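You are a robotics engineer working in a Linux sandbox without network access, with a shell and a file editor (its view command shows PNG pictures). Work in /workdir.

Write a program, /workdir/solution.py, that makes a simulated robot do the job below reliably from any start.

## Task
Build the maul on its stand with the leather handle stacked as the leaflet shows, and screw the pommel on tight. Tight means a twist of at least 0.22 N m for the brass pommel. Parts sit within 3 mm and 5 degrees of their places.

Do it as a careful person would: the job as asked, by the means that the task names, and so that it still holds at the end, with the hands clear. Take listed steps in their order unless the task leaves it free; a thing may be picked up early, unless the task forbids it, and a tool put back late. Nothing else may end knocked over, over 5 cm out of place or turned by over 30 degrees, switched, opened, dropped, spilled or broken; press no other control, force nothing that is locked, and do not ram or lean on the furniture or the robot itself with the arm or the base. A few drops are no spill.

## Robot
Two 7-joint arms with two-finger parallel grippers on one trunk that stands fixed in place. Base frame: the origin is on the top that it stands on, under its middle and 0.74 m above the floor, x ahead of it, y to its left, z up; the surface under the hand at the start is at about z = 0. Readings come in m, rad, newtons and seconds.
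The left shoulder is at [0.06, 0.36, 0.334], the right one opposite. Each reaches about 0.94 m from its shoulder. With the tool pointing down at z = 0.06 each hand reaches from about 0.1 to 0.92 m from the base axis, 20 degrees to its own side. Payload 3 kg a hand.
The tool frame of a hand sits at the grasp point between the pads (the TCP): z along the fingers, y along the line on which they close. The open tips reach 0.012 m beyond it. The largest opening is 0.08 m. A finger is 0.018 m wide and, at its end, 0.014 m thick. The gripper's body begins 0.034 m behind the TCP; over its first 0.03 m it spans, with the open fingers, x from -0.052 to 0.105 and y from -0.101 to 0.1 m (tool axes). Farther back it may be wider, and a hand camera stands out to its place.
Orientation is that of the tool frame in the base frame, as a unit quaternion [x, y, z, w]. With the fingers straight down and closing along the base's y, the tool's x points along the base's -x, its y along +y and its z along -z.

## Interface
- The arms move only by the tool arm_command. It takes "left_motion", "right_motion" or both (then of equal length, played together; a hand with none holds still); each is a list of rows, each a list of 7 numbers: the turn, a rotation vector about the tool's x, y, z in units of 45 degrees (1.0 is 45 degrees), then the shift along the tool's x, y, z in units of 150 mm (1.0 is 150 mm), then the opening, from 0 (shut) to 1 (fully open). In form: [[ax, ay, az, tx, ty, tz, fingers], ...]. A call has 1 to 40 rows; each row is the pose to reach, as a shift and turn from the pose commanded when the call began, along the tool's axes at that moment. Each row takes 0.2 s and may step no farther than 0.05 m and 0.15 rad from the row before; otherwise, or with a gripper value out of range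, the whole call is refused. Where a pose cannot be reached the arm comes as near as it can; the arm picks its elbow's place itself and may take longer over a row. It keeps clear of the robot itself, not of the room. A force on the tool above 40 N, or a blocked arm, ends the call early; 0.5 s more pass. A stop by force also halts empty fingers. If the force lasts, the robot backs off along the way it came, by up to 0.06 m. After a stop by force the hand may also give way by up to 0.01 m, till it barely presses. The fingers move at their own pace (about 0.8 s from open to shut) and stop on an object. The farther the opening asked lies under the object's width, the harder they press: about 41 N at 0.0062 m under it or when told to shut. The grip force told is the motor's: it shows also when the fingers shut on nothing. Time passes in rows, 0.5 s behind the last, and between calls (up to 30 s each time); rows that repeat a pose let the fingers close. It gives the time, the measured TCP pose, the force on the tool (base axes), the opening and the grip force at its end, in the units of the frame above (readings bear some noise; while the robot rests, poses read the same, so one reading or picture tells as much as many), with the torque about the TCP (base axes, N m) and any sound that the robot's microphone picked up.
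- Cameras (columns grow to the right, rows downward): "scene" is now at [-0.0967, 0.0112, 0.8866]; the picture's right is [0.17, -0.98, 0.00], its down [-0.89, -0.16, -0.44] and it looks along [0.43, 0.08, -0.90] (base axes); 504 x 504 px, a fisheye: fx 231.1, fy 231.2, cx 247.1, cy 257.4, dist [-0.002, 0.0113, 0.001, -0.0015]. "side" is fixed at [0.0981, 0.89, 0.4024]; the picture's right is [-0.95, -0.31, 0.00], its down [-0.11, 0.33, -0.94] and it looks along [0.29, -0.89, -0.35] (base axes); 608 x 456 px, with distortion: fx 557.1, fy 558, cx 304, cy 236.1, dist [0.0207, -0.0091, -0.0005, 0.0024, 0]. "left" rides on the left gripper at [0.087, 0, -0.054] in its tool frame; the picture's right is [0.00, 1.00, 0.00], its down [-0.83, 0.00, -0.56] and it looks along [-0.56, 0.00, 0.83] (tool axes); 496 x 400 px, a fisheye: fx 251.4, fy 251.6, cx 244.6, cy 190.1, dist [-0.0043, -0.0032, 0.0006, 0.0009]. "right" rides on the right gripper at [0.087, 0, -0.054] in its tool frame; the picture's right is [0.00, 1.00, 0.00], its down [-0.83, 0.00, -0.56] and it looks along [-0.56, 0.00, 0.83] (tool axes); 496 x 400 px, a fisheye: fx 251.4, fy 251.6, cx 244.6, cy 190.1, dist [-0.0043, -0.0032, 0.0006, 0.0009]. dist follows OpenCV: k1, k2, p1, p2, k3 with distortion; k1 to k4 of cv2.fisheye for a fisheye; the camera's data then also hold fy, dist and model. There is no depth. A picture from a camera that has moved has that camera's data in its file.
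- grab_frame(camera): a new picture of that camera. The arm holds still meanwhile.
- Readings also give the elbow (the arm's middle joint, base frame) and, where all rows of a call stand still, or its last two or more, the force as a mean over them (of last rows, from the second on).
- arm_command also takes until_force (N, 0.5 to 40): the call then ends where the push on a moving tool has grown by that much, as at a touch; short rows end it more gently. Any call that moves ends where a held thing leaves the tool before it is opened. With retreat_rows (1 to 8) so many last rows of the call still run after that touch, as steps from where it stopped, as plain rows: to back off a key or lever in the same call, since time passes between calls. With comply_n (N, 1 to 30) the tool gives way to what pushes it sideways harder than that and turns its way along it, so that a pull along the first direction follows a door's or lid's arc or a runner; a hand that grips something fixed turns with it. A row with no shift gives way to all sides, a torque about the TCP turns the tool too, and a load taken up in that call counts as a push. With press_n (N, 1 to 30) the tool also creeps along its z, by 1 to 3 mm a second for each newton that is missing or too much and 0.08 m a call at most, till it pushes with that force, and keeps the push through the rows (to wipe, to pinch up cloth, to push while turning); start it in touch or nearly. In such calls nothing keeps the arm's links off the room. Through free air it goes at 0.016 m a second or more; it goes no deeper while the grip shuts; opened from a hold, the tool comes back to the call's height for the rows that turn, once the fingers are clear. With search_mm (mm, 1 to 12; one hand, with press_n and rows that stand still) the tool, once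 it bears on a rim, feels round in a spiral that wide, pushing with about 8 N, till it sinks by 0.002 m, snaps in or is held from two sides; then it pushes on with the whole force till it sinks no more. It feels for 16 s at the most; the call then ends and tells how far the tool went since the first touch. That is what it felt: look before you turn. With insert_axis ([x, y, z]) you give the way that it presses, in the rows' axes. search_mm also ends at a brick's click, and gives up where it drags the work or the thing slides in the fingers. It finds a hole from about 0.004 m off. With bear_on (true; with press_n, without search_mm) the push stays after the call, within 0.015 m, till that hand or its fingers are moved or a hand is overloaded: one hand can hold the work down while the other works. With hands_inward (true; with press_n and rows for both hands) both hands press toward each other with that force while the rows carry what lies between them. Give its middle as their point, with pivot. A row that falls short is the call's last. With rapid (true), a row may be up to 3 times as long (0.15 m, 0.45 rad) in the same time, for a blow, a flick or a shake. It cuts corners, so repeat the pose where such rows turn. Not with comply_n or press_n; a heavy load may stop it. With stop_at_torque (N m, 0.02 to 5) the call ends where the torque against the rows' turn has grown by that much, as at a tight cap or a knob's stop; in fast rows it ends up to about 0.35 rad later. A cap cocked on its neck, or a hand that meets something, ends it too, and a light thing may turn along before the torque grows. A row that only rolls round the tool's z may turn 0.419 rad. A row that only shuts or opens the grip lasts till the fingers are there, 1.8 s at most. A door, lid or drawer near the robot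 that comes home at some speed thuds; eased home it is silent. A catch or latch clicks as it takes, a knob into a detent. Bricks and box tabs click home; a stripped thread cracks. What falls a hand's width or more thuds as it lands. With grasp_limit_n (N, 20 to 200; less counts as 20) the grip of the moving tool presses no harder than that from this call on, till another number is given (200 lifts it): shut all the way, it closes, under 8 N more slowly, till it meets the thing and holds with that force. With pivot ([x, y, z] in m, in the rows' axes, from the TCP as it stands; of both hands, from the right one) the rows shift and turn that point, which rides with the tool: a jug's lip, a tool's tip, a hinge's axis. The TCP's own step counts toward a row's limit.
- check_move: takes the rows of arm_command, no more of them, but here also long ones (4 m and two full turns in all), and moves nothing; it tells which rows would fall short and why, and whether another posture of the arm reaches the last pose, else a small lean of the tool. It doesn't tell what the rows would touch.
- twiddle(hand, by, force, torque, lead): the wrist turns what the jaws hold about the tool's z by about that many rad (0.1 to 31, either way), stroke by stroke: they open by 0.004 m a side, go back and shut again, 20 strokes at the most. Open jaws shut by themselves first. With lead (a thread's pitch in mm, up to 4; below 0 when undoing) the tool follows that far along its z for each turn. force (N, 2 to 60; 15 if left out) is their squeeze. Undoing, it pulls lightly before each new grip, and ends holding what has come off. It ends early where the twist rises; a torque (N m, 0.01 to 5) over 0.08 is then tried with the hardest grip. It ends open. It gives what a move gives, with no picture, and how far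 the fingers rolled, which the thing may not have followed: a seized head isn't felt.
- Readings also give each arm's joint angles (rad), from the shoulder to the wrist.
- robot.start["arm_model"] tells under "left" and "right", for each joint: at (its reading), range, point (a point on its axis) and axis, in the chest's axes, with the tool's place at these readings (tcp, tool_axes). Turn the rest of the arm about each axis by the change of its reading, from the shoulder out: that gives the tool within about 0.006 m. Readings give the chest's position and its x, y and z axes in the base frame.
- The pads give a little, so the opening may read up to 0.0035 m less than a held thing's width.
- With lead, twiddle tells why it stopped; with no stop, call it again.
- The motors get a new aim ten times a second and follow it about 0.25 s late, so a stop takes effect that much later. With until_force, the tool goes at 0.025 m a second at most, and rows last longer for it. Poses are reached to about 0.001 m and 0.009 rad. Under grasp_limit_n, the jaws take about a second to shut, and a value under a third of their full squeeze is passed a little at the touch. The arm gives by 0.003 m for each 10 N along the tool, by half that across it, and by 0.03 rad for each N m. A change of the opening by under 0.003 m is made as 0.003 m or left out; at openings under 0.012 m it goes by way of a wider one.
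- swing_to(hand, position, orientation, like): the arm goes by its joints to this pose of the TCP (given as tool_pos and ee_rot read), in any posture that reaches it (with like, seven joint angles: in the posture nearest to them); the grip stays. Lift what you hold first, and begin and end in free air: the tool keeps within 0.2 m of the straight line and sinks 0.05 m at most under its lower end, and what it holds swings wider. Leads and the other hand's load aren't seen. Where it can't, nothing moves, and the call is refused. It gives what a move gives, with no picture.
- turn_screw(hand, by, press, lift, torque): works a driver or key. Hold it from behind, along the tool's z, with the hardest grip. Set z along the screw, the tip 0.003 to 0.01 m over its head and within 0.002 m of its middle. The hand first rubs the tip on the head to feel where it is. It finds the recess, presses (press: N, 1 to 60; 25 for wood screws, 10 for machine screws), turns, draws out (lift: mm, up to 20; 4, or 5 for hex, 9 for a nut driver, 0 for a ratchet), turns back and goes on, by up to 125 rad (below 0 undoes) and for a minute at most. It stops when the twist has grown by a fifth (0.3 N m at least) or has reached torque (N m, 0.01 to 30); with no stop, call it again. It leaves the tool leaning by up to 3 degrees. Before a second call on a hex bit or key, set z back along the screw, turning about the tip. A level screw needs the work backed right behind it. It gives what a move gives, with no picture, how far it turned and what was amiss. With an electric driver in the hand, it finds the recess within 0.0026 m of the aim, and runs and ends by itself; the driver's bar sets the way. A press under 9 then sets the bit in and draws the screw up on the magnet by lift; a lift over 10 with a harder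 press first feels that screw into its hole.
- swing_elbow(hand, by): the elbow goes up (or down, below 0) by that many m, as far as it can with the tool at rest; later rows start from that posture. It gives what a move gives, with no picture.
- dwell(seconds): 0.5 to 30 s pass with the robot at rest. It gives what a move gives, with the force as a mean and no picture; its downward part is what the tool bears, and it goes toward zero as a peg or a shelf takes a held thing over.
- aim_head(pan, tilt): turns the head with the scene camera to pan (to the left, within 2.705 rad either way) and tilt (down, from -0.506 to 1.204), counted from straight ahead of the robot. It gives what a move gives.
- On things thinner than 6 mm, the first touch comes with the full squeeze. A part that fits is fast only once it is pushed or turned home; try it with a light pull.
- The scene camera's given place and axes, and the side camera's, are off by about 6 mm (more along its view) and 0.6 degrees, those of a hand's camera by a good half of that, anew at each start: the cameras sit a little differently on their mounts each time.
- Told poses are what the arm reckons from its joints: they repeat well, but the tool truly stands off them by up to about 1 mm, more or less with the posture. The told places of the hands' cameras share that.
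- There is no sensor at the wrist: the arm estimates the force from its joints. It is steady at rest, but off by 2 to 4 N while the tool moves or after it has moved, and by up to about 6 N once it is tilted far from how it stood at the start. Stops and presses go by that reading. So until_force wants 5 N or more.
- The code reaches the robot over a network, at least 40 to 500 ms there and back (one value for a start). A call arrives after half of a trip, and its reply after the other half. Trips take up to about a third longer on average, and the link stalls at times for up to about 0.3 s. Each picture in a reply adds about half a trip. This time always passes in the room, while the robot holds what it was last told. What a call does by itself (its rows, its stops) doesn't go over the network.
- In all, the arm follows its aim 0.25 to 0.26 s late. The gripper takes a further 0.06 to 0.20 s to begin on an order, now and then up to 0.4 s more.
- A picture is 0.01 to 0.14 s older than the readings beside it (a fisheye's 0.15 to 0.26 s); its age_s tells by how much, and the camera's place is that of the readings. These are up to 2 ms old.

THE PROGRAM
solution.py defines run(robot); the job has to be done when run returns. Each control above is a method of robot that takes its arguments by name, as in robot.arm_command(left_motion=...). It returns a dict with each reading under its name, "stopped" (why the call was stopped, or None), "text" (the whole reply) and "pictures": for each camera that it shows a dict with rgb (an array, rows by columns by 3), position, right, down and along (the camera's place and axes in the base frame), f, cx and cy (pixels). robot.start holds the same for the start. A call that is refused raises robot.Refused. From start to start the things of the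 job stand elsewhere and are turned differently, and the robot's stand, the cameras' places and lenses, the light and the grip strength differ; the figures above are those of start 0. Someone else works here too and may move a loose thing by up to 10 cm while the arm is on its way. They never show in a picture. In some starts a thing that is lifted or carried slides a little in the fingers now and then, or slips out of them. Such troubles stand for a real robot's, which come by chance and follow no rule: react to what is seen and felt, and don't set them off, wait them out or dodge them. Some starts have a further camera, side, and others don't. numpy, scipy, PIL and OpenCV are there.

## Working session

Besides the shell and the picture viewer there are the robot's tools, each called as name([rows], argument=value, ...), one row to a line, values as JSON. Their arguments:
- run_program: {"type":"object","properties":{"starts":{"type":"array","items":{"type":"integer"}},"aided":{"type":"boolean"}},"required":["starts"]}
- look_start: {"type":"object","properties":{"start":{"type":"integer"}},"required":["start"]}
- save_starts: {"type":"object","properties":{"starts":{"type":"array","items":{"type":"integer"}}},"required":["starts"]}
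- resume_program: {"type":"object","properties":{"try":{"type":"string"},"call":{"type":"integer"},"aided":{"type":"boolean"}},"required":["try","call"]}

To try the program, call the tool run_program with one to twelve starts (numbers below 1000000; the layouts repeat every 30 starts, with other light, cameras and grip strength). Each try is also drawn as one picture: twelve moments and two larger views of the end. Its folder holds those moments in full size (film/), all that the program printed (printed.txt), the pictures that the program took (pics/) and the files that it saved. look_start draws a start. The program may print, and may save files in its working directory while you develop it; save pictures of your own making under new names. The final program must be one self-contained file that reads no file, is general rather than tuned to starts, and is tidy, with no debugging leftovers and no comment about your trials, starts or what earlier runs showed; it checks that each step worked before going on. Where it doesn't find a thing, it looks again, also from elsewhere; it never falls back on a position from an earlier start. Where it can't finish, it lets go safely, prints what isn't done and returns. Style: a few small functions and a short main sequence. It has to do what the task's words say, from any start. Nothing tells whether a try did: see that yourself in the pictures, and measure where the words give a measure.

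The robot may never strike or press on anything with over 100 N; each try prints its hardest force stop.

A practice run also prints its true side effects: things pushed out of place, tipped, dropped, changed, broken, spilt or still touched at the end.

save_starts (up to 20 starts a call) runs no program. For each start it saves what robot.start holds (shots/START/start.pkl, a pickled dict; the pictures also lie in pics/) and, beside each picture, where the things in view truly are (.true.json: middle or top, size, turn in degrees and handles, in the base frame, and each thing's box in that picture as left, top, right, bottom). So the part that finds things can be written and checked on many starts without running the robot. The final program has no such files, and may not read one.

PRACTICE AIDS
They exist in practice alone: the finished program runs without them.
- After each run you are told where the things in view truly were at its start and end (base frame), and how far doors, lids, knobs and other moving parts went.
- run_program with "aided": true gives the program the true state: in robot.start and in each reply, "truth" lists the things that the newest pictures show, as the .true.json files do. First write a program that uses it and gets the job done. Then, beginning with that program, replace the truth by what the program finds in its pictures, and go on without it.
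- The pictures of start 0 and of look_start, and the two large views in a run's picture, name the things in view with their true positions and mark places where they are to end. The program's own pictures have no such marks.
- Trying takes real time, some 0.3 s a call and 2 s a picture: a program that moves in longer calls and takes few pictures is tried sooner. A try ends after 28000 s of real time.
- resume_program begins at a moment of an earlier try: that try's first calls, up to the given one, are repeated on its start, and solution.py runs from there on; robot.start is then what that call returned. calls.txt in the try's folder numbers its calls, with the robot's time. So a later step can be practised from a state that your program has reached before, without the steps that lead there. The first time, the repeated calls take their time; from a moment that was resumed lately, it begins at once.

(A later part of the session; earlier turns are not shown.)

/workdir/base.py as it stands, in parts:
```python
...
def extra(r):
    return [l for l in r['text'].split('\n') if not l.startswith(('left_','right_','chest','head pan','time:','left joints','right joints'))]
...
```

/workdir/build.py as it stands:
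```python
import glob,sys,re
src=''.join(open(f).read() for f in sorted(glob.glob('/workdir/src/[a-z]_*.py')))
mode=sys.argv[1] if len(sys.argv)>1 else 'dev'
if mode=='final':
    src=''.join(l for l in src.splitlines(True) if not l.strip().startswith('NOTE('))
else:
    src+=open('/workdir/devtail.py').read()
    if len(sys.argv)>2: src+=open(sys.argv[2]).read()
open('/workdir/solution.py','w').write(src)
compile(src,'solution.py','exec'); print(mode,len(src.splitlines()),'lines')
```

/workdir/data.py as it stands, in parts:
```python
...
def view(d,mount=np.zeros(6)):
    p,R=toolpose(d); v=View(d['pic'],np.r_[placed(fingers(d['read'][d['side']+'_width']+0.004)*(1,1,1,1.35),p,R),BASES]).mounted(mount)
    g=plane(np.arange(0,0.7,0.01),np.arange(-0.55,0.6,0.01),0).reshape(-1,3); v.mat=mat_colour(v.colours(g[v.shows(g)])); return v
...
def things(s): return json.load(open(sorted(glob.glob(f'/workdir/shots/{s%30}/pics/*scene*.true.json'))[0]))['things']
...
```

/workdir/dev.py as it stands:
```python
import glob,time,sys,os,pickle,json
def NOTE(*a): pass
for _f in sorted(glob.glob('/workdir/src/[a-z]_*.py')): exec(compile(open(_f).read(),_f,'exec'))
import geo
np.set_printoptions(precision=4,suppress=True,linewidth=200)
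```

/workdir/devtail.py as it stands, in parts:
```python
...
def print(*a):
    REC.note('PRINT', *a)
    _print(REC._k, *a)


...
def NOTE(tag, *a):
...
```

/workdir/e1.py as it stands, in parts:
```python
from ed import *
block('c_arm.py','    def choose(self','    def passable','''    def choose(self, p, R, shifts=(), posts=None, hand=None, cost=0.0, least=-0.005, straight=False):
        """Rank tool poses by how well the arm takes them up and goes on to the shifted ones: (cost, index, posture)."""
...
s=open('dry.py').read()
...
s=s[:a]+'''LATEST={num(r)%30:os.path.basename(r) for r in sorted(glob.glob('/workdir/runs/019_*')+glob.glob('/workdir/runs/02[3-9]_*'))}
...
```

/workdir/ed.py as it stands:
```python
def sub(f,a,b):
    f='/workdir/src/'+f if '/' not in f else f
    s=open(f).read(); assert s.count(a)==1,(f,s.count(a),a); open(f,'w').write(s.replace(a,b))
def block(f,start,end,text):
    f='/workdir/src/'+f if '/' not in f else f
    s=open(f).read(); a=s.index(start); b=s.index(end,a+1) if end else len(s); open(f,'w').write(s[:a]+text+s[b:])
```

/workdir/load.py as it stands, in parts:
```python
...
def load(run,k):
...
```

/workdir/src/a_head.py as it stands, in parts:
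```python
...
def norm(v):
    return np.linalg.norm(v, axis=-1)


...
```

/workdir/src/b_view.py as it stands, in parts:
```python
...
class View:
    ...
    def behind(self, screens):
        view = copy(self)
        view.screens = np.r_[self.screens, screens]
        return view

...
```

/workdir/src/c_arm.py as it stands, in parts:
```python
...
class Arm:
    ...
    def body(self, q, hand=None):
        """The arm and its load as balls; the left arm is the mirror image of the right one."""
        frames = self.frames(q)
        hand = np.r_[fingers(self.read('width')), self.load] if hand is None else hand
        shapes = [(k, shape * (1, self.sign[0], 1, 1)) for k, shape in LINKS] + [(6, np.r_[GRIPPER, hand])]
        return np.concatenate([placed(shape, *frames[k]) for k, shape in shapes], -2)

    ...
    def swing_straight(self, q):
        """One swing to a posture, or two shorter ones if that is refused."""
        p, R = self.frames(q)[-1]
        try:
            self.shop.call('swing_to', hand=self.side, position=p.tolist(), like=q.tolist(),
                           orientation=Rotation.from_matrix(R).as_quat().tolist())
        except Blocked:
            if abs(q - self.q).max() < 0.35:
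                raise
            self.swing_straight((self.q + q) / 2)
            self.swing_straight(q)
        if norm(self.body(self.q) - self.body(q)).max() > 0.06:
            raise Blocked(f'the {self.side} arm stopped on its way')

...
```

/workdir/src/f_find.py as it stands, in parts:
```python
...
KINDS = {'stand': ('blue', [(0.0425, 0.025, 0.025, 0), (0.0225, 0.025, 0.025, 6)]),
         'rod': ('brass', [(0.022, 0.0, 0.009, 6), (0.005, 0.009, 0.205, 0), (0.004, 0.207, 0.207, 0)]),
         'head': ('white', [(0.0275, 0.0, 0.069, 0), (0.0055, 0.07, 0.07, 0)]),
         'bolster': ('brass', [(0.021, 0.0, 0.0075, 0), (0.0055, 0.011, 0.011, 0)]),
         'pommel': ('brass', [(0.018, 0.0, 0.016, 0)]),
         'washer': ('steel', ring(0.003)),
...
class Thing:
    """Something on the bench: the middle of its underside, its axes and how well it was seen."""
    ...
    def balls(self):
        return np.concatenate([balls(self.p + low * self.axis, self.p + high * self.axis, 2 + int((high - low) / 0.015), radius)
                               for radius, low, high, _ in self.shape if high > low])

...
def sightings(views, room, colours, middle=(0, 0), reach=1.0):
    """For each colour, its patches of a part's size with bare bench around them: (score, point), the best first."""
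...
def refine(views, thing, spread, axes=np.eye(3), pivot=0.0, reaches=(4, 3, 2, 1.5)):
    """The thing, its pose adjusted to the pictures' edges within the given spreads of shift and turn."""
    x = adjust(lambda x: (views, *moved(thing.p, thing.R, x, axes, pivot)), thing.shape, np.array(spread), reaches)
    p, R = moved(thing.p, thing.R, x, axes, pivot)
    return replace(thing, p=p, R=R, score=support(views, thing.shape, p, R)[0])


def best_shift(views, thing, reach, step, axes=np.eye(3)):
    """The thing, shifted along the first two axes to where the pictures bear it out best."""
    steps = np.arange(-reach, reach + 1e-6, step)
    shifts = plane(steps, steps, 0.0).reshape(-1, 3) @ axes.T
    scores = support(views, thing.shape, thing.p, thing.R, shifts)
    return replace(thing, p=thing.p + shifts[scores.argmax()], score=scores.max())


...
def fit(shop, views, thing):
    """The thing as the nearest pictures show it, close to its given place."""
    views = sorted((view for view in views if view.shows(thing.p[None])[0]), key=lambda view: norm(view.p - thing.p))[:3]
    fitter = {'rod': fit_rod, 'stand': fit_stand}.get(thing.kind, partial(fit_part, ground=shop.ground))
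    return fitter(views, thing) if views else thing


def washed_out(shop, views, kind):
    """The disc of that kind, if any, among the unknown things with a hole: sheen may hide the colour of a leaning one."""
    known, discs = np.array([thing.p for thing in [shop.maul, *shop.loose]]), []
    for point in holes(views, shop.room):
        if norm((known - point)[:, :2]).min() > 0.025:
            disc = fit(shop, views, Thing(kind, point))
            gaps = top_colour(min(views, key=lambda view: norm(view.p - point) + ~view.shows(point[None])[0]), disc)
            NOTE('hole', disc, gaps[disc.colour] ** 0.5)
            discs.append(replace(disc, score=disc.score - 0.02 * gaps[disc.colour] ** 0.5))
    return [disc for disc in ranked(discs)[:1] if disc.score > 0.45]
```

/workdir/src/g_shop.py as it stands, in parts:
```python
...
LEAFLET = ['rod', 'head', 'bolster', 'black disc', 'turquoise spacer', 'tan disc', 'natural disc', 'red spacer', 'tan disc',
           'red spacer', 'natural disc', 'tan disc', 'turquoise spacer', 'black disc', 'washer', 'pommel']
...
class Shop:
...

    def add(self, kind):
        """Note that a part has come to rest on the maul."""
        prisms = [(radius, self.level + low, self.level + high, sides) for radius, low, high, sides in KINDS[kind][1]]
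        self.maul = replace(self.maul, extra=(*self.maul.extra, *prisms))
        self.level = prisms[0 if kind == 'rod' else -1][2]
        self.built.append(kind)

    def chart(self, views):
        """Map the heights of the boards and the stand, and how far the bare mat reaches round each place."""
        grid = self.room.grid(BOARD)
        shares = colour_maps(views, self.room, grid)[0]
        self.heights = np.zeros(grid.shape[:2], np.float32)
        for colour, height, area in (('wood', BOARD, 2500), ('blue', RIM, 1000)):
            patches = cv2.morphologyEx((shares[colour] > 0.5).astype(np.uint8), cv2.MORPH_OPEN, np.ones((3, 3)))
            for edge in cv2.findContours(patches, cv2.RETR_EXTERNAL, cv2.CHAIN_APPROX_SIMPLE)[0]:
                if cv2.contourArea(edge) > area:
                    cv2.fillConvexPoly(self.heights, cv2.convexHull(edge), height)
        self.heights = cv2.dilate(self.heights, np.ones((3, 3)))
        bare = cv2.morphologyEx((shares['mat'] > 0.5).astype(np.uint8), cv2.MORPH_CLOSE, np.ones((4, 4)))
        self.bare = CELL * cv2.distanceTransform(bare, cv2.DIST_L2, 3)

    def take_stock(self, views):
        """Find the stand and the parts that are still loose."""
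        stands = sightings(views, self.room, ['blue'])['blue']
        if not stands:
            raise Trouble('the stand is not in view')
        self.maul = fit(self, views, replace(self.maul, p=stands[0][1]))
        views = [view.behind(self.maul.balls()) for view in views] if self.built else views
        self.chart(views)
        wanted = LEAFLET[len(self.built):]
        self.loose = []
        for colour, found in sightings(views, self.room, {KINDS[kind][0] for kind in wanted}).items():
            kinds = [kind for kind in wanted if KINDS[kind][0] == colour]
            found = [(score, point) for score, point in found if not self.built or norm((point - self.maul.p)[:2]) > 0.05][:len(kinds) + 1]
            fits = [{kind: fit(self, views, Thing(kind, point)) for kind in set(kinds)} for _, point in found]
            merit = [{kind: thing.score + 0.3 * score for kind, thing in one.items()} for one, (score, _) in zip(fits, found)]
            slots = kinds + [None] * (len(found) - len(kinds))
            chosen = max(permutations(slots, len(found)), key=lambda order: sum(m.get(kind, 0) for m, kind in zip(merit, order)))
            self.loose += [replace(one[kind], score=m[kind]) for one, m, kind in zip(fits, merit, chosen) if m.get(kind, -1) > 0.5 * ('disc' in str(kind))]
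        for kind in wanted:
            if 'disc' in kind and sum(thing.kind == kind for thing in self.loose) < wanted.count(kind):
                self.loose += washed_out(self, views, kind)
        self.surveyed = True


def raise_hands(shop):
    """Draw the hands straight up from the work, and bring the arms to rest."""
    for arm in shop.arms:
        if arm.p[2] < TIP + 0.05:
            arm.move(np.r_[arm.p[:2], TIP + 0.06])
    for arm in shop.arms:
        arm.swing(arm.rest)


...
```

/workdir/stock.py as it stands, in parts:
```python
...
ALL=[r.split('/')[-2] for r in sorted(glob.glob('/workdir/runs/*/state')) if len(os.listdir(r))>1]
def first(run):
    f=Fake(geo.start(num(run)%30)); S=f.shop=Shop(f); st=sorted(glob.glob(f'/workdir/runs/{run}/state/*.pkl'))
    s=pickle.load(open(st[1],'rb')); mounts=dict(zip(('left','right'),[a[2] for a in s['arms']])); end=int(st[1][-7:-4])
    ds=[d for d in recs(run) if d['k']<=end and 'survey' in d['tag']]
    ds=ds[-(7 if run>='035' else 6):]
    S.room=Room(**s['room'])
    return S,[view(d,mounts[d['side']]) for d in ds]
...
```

View /workdir/v/m2.png

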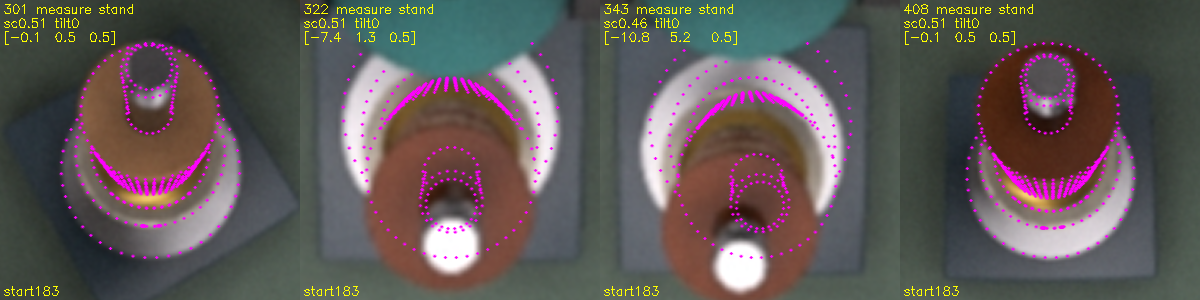

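View /workdir/v/m.png

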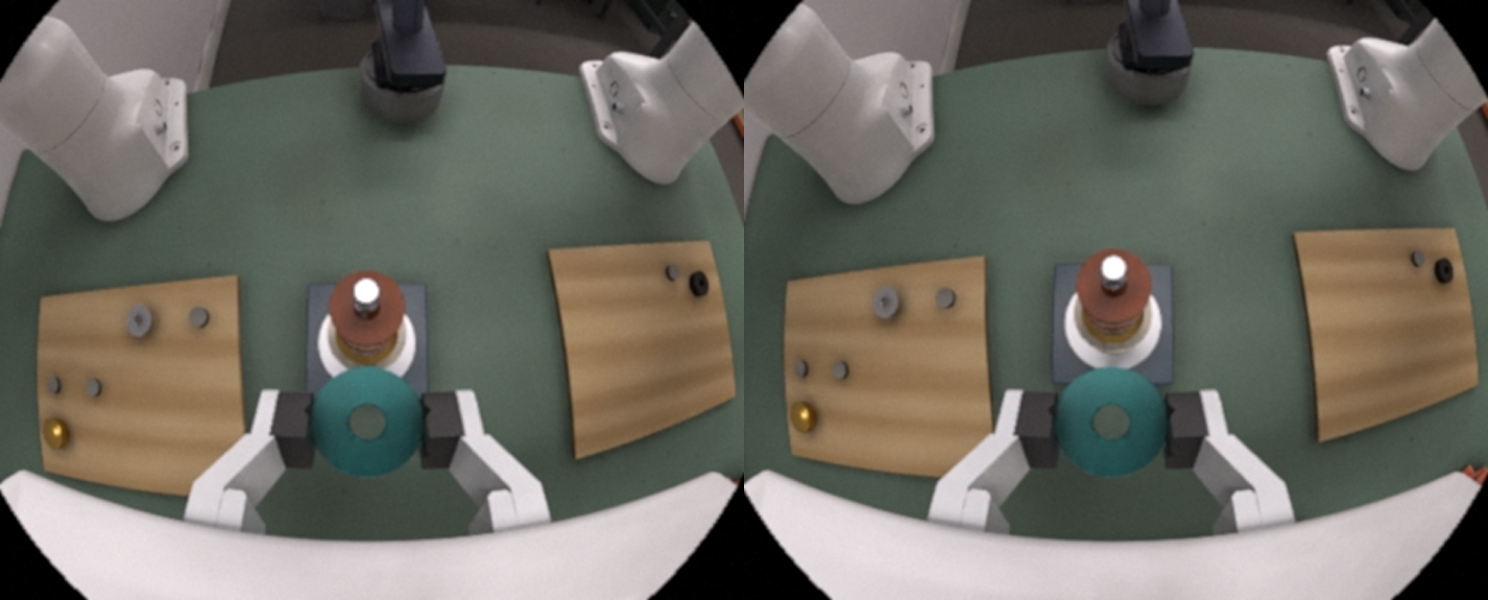

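```bash
cd /workdir && cat > meas.py <<'E'
from stock import *
import re
mk=lambda t:Thing(**{k:v for k,v in t.items() if k in Thing.__dataclass_fields__})
def merged(m):
    discs=[e for e in m.extra if e[0]==0.0165]
    if not discs: return m
    rest=[e for e in m.extra if e[0]!=0.0165 and e[2]<=discs[0][1]+1e-6 or e[0] in(.005,.004)]
    return replace(m,extra=(*rest,(0.0165,discs[0][1],discs[-1][2],0),m.extra[-1]))
out=[]
for run in [r for r in ALL if r>='024'][int(sys.argv[1])::2]:
    st=sorted(glob.glob(f'/workdir/runs/{run}/state/*.pkl')); ks=[int(s[-7:-4]) for s in st]; c=np.array(things(num(run))[0]['centre']); 
    for line in open(f'/workdir/runs/{run}/log.txt'):
        m=re.match(r'\s+NOTE (\d+) measure (\w+) \[(.*?) p\[(.*?)\]',line)
        if not m: continue
        k=int(m[1]); s=pickle.load(open(st[max(i for i,x in enumerate(ks) if x<k)],'rb'))
        if len(s['built'])<5: continue
        d=pickle.load(open(f'/workdir/runs/{run}/rec/{k:03d}.pkl','rb')); v=view(d,s['arms'][m[2]=='right'][2])
        v=v.behind(Thing(m[3],np.array(m[4].split(),float)).balls()); maul=mk(s['maul']); r=[]
        for M in (maul,merged(maul)):
            f=refine([v],best_shift([v],M,0.006,0.001),[.002,.002,0,0,0,0]); r+=[*((f.p-c)[:2]*1e3),f.score]
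        out.append((run,k,len(s['built']),*r))
pickle.dump(out,open(f'/tmp/meas{sys.argv[1]}.pkl','wb'))
E
(python meas.py 0 & python meas.py 1; wait); python - <<'E'
import pickle,numpy as np
O=[o for i in (0,1) for o in pickle.load(open(f'/tmp/meas{i}.pkl','rb'))]
X=np.array([o[3:] for o in O]); print(len(X))
for j in (0,3):
    e=np.hypot(X[:,j],X[:,j+1]); print(np.percentile(e,[50,90,99,100]).round(2),np.percentile(X[:,j+2],[0,1,50]).round(2))
for o in O:
    if max(np.hypot(*o[3:5]),np.hypot(*o[6:8]))>2.0: print(o[:3],np.round(o[3:],2))
E
```

```text
479
[1.   1.67 2.57 7.51] [0.41 0.43 0.58]
[0.98 1.62 2.34 2.79] [0.44 0.46 0.58]
('024_start36', 264, 11) [-0.89  1.88  0.55 -0.88  2.08  0.55]
('024_start39', 342, 15) [-1.23 -1.61  0.52 -0.9  -1.35  0.5 ]
('024_start42', 401, 15) [-0.25 -2.38  0.51  0.27 -2.78  0.51]
('025_start42', 184, 8) [ 1.14 -1.51  0.57  1.58 -1.37  0.59]
('025_start55', 192, 8) [1.15 1.68 0.54 1.36 1.64 0.6 ]
('026_start54', 309, 13) [-0.9  -1.94  0.46 -0.71 -1.63  0.5 ]
('026_start88', 226, 10) [-1.52 -1.46  0.58 -1.63 -1.47  0.57]
('029_start49', 155, 6) [ 1.19 -1.77  0.63  1.14 -1.74  0.61]
('029_start49', 174, 7) [ 1.6  -1.96  0.55  1.75 -1.9   0.55]
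('029_start49', 192, 8) [ 1.22 -1.89  0.66  1.22 -1.89  0.66]
('029_start49', 209, 9) [ 1.24 -2.08  0.66  1.24 -2.08  0.66]
('029_start49', 304, 14) [ 0.9  -1.95  0.56  1.34 -1.9   0.64]
('029_start49', 323, 15) [ 0.86 -2.59  0.61  0.89 -2.53  0.61]
('035_start183', 322, 12) [ 7.4  -1.3   0.51  0.79 -0.52  0.57]
('025_start59', 155, 6) [ 0.69 -2.61  0.6   0.5  -2.63  0.59]
('029_start68', 344, 14) [ 0.75 -1.86  0.62  0.69 -1.83  0.63]
('029_start77', 277, 9) [ 6.5  -0.03  0.46  1.03 -1.26  0.52]
('029_start77', 297, 9) [ 5.21  0.06  0.45 -0.33 -0.86  0.49]
('031_start136', 345, 11) [-1.63  1.2   0.51 -0.78  0.75  0.55]
```

```bash
cd /workdir && cat > e_tmp.py <<'E'
from ed import *
block('g_shop.py','    def add(self, kind):','    def chart(','''    def add(self, kind):
        """Note that a part has come to rest on the maul; rings of one width count as one cylinder."""
        prisms = [(radius, self.level + low, self.level + high, sides) for radius, low, high, sides in KINDS[kind][1]]
        below = self.maul.extra
        if below and below[-2][0] == prisms[0][0]:
            below, prisms[0] = below[:-2], (*below[-2][:2], *prisms[0][2:])
        self.maul = replace(self.maul, extra=(*below, *prisms))
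        self.level = prisms[0 if kind == 'rod' else -1][2]
        self.built.append(kind)

''')
block('g_shop.py','''        wanted = LEAFLET[len(self.built):]
        self.loose = []''','''def raise_hands''','''        wanted = LEAFLET[len(self.built):]
        self.loose, self.surveyed = [], True
        for colour, found in sightings(views, self.room, {KINDS[kind][0] for kind in wanted}).items():
            found = [(score, point) for score, point in found if not self.built or norm((point - self.maul.p)[:2]) > 0.05]
            self.loose += identify(self, views, found, [kind for kind in wanted if KINDS[kind][0] == colour])
        for kind in wanted:
            if 'disc' in kind and sum(thing.kind == kind for thing in self.loose) < wanted.count(kind):
                self.loose += washed_out(self, views, kind)


''')
sub('f_find.py','''def washed_out(''','''def identify(shop, views, patches, kinds):
    """The parts of these kinds that best explain the patches of their colour; doubtful discs are left out."""
    patches = patches[:len(kinds) + 1]
    fits = [{kind: fit(shop, views, Thing(kind, point)) for kind in set(kinds)} for _, point in patches]
    merits = [{kind: thing.score + 0.3 * score for kind, thing in one.items()} for one, (score, _) in zip(fits, patches)]
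    slots = kinds + [None] * (len(patches) - len(kinds))
    chosen = max(permutations(slots, len(patches)), key=lambda order: sum(merit.get(kind, 0) for merit, kind in zip(merits, order)))
    things = [replace(one[kind], score=merit[kind]) for one, merit, kind in zip(fits, merits, chosen) if kind]
    return [thing for thing in things if thing.score > 0.63 or 'disc' not in thing.kind]


def washed_out(''')
sub('c_arm.py','''        if norm(self.body(self.q) - self.body(q)).max() > 0.06:''','''        if norm(self.body(self.q) - self.body(q))[3:].max() > 0.06:''')
E
python e_tmp.py; (timeout 570 python stock.py 0 2 > /tmp/s0.txt & timeout 570 python stock.py 1 2 > /tmp/s1.txt; wait); sort /tmp/s0.txt /tmp/s1.txt | grep -v '\[\] \[\]'; cat /tmp/s0.txt /tmp/s1.txt | wc -l
```

```text
023_start24  [] [('rod', np.float64(0.67))] 17s
024_start36  [] [('rod', np.float64(0.68))] 16s
026_start46  [] [('rod', np.float64(0.67))] 16s
026_start47  [] [('rod', np.float64(0.63))] 14s
026_start54  [] [('rod', np.float64(0.6))] 14s
029_start84  [] [('rod', np.float64(0.64))] 14s
031_start136  [] [('rod', np.float64(0.64))] 15s
035_start185  [] [('black disc', np.float64(0.53))] 15s
62
```

```bash
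cd /workdir && (python dry.py 0 5 & python dry.py 16 24; wait) && python build.py dev
```

```text
0 rodL29 turL48 tanR47 swings 55 8s
5 rodL29 turL47 tanL61 blaL69 swings 51 6s
16 rod:rimL130 rod:shaftR87 rodR14 blaR47 natR48 tanL47 tanR48 turL47 blaL47 swings 62 13s
24 rod:neckL106 rod:shaftR80 rodL14 blaR61 turL47 swings 58 10s
dev 1420 lines
```

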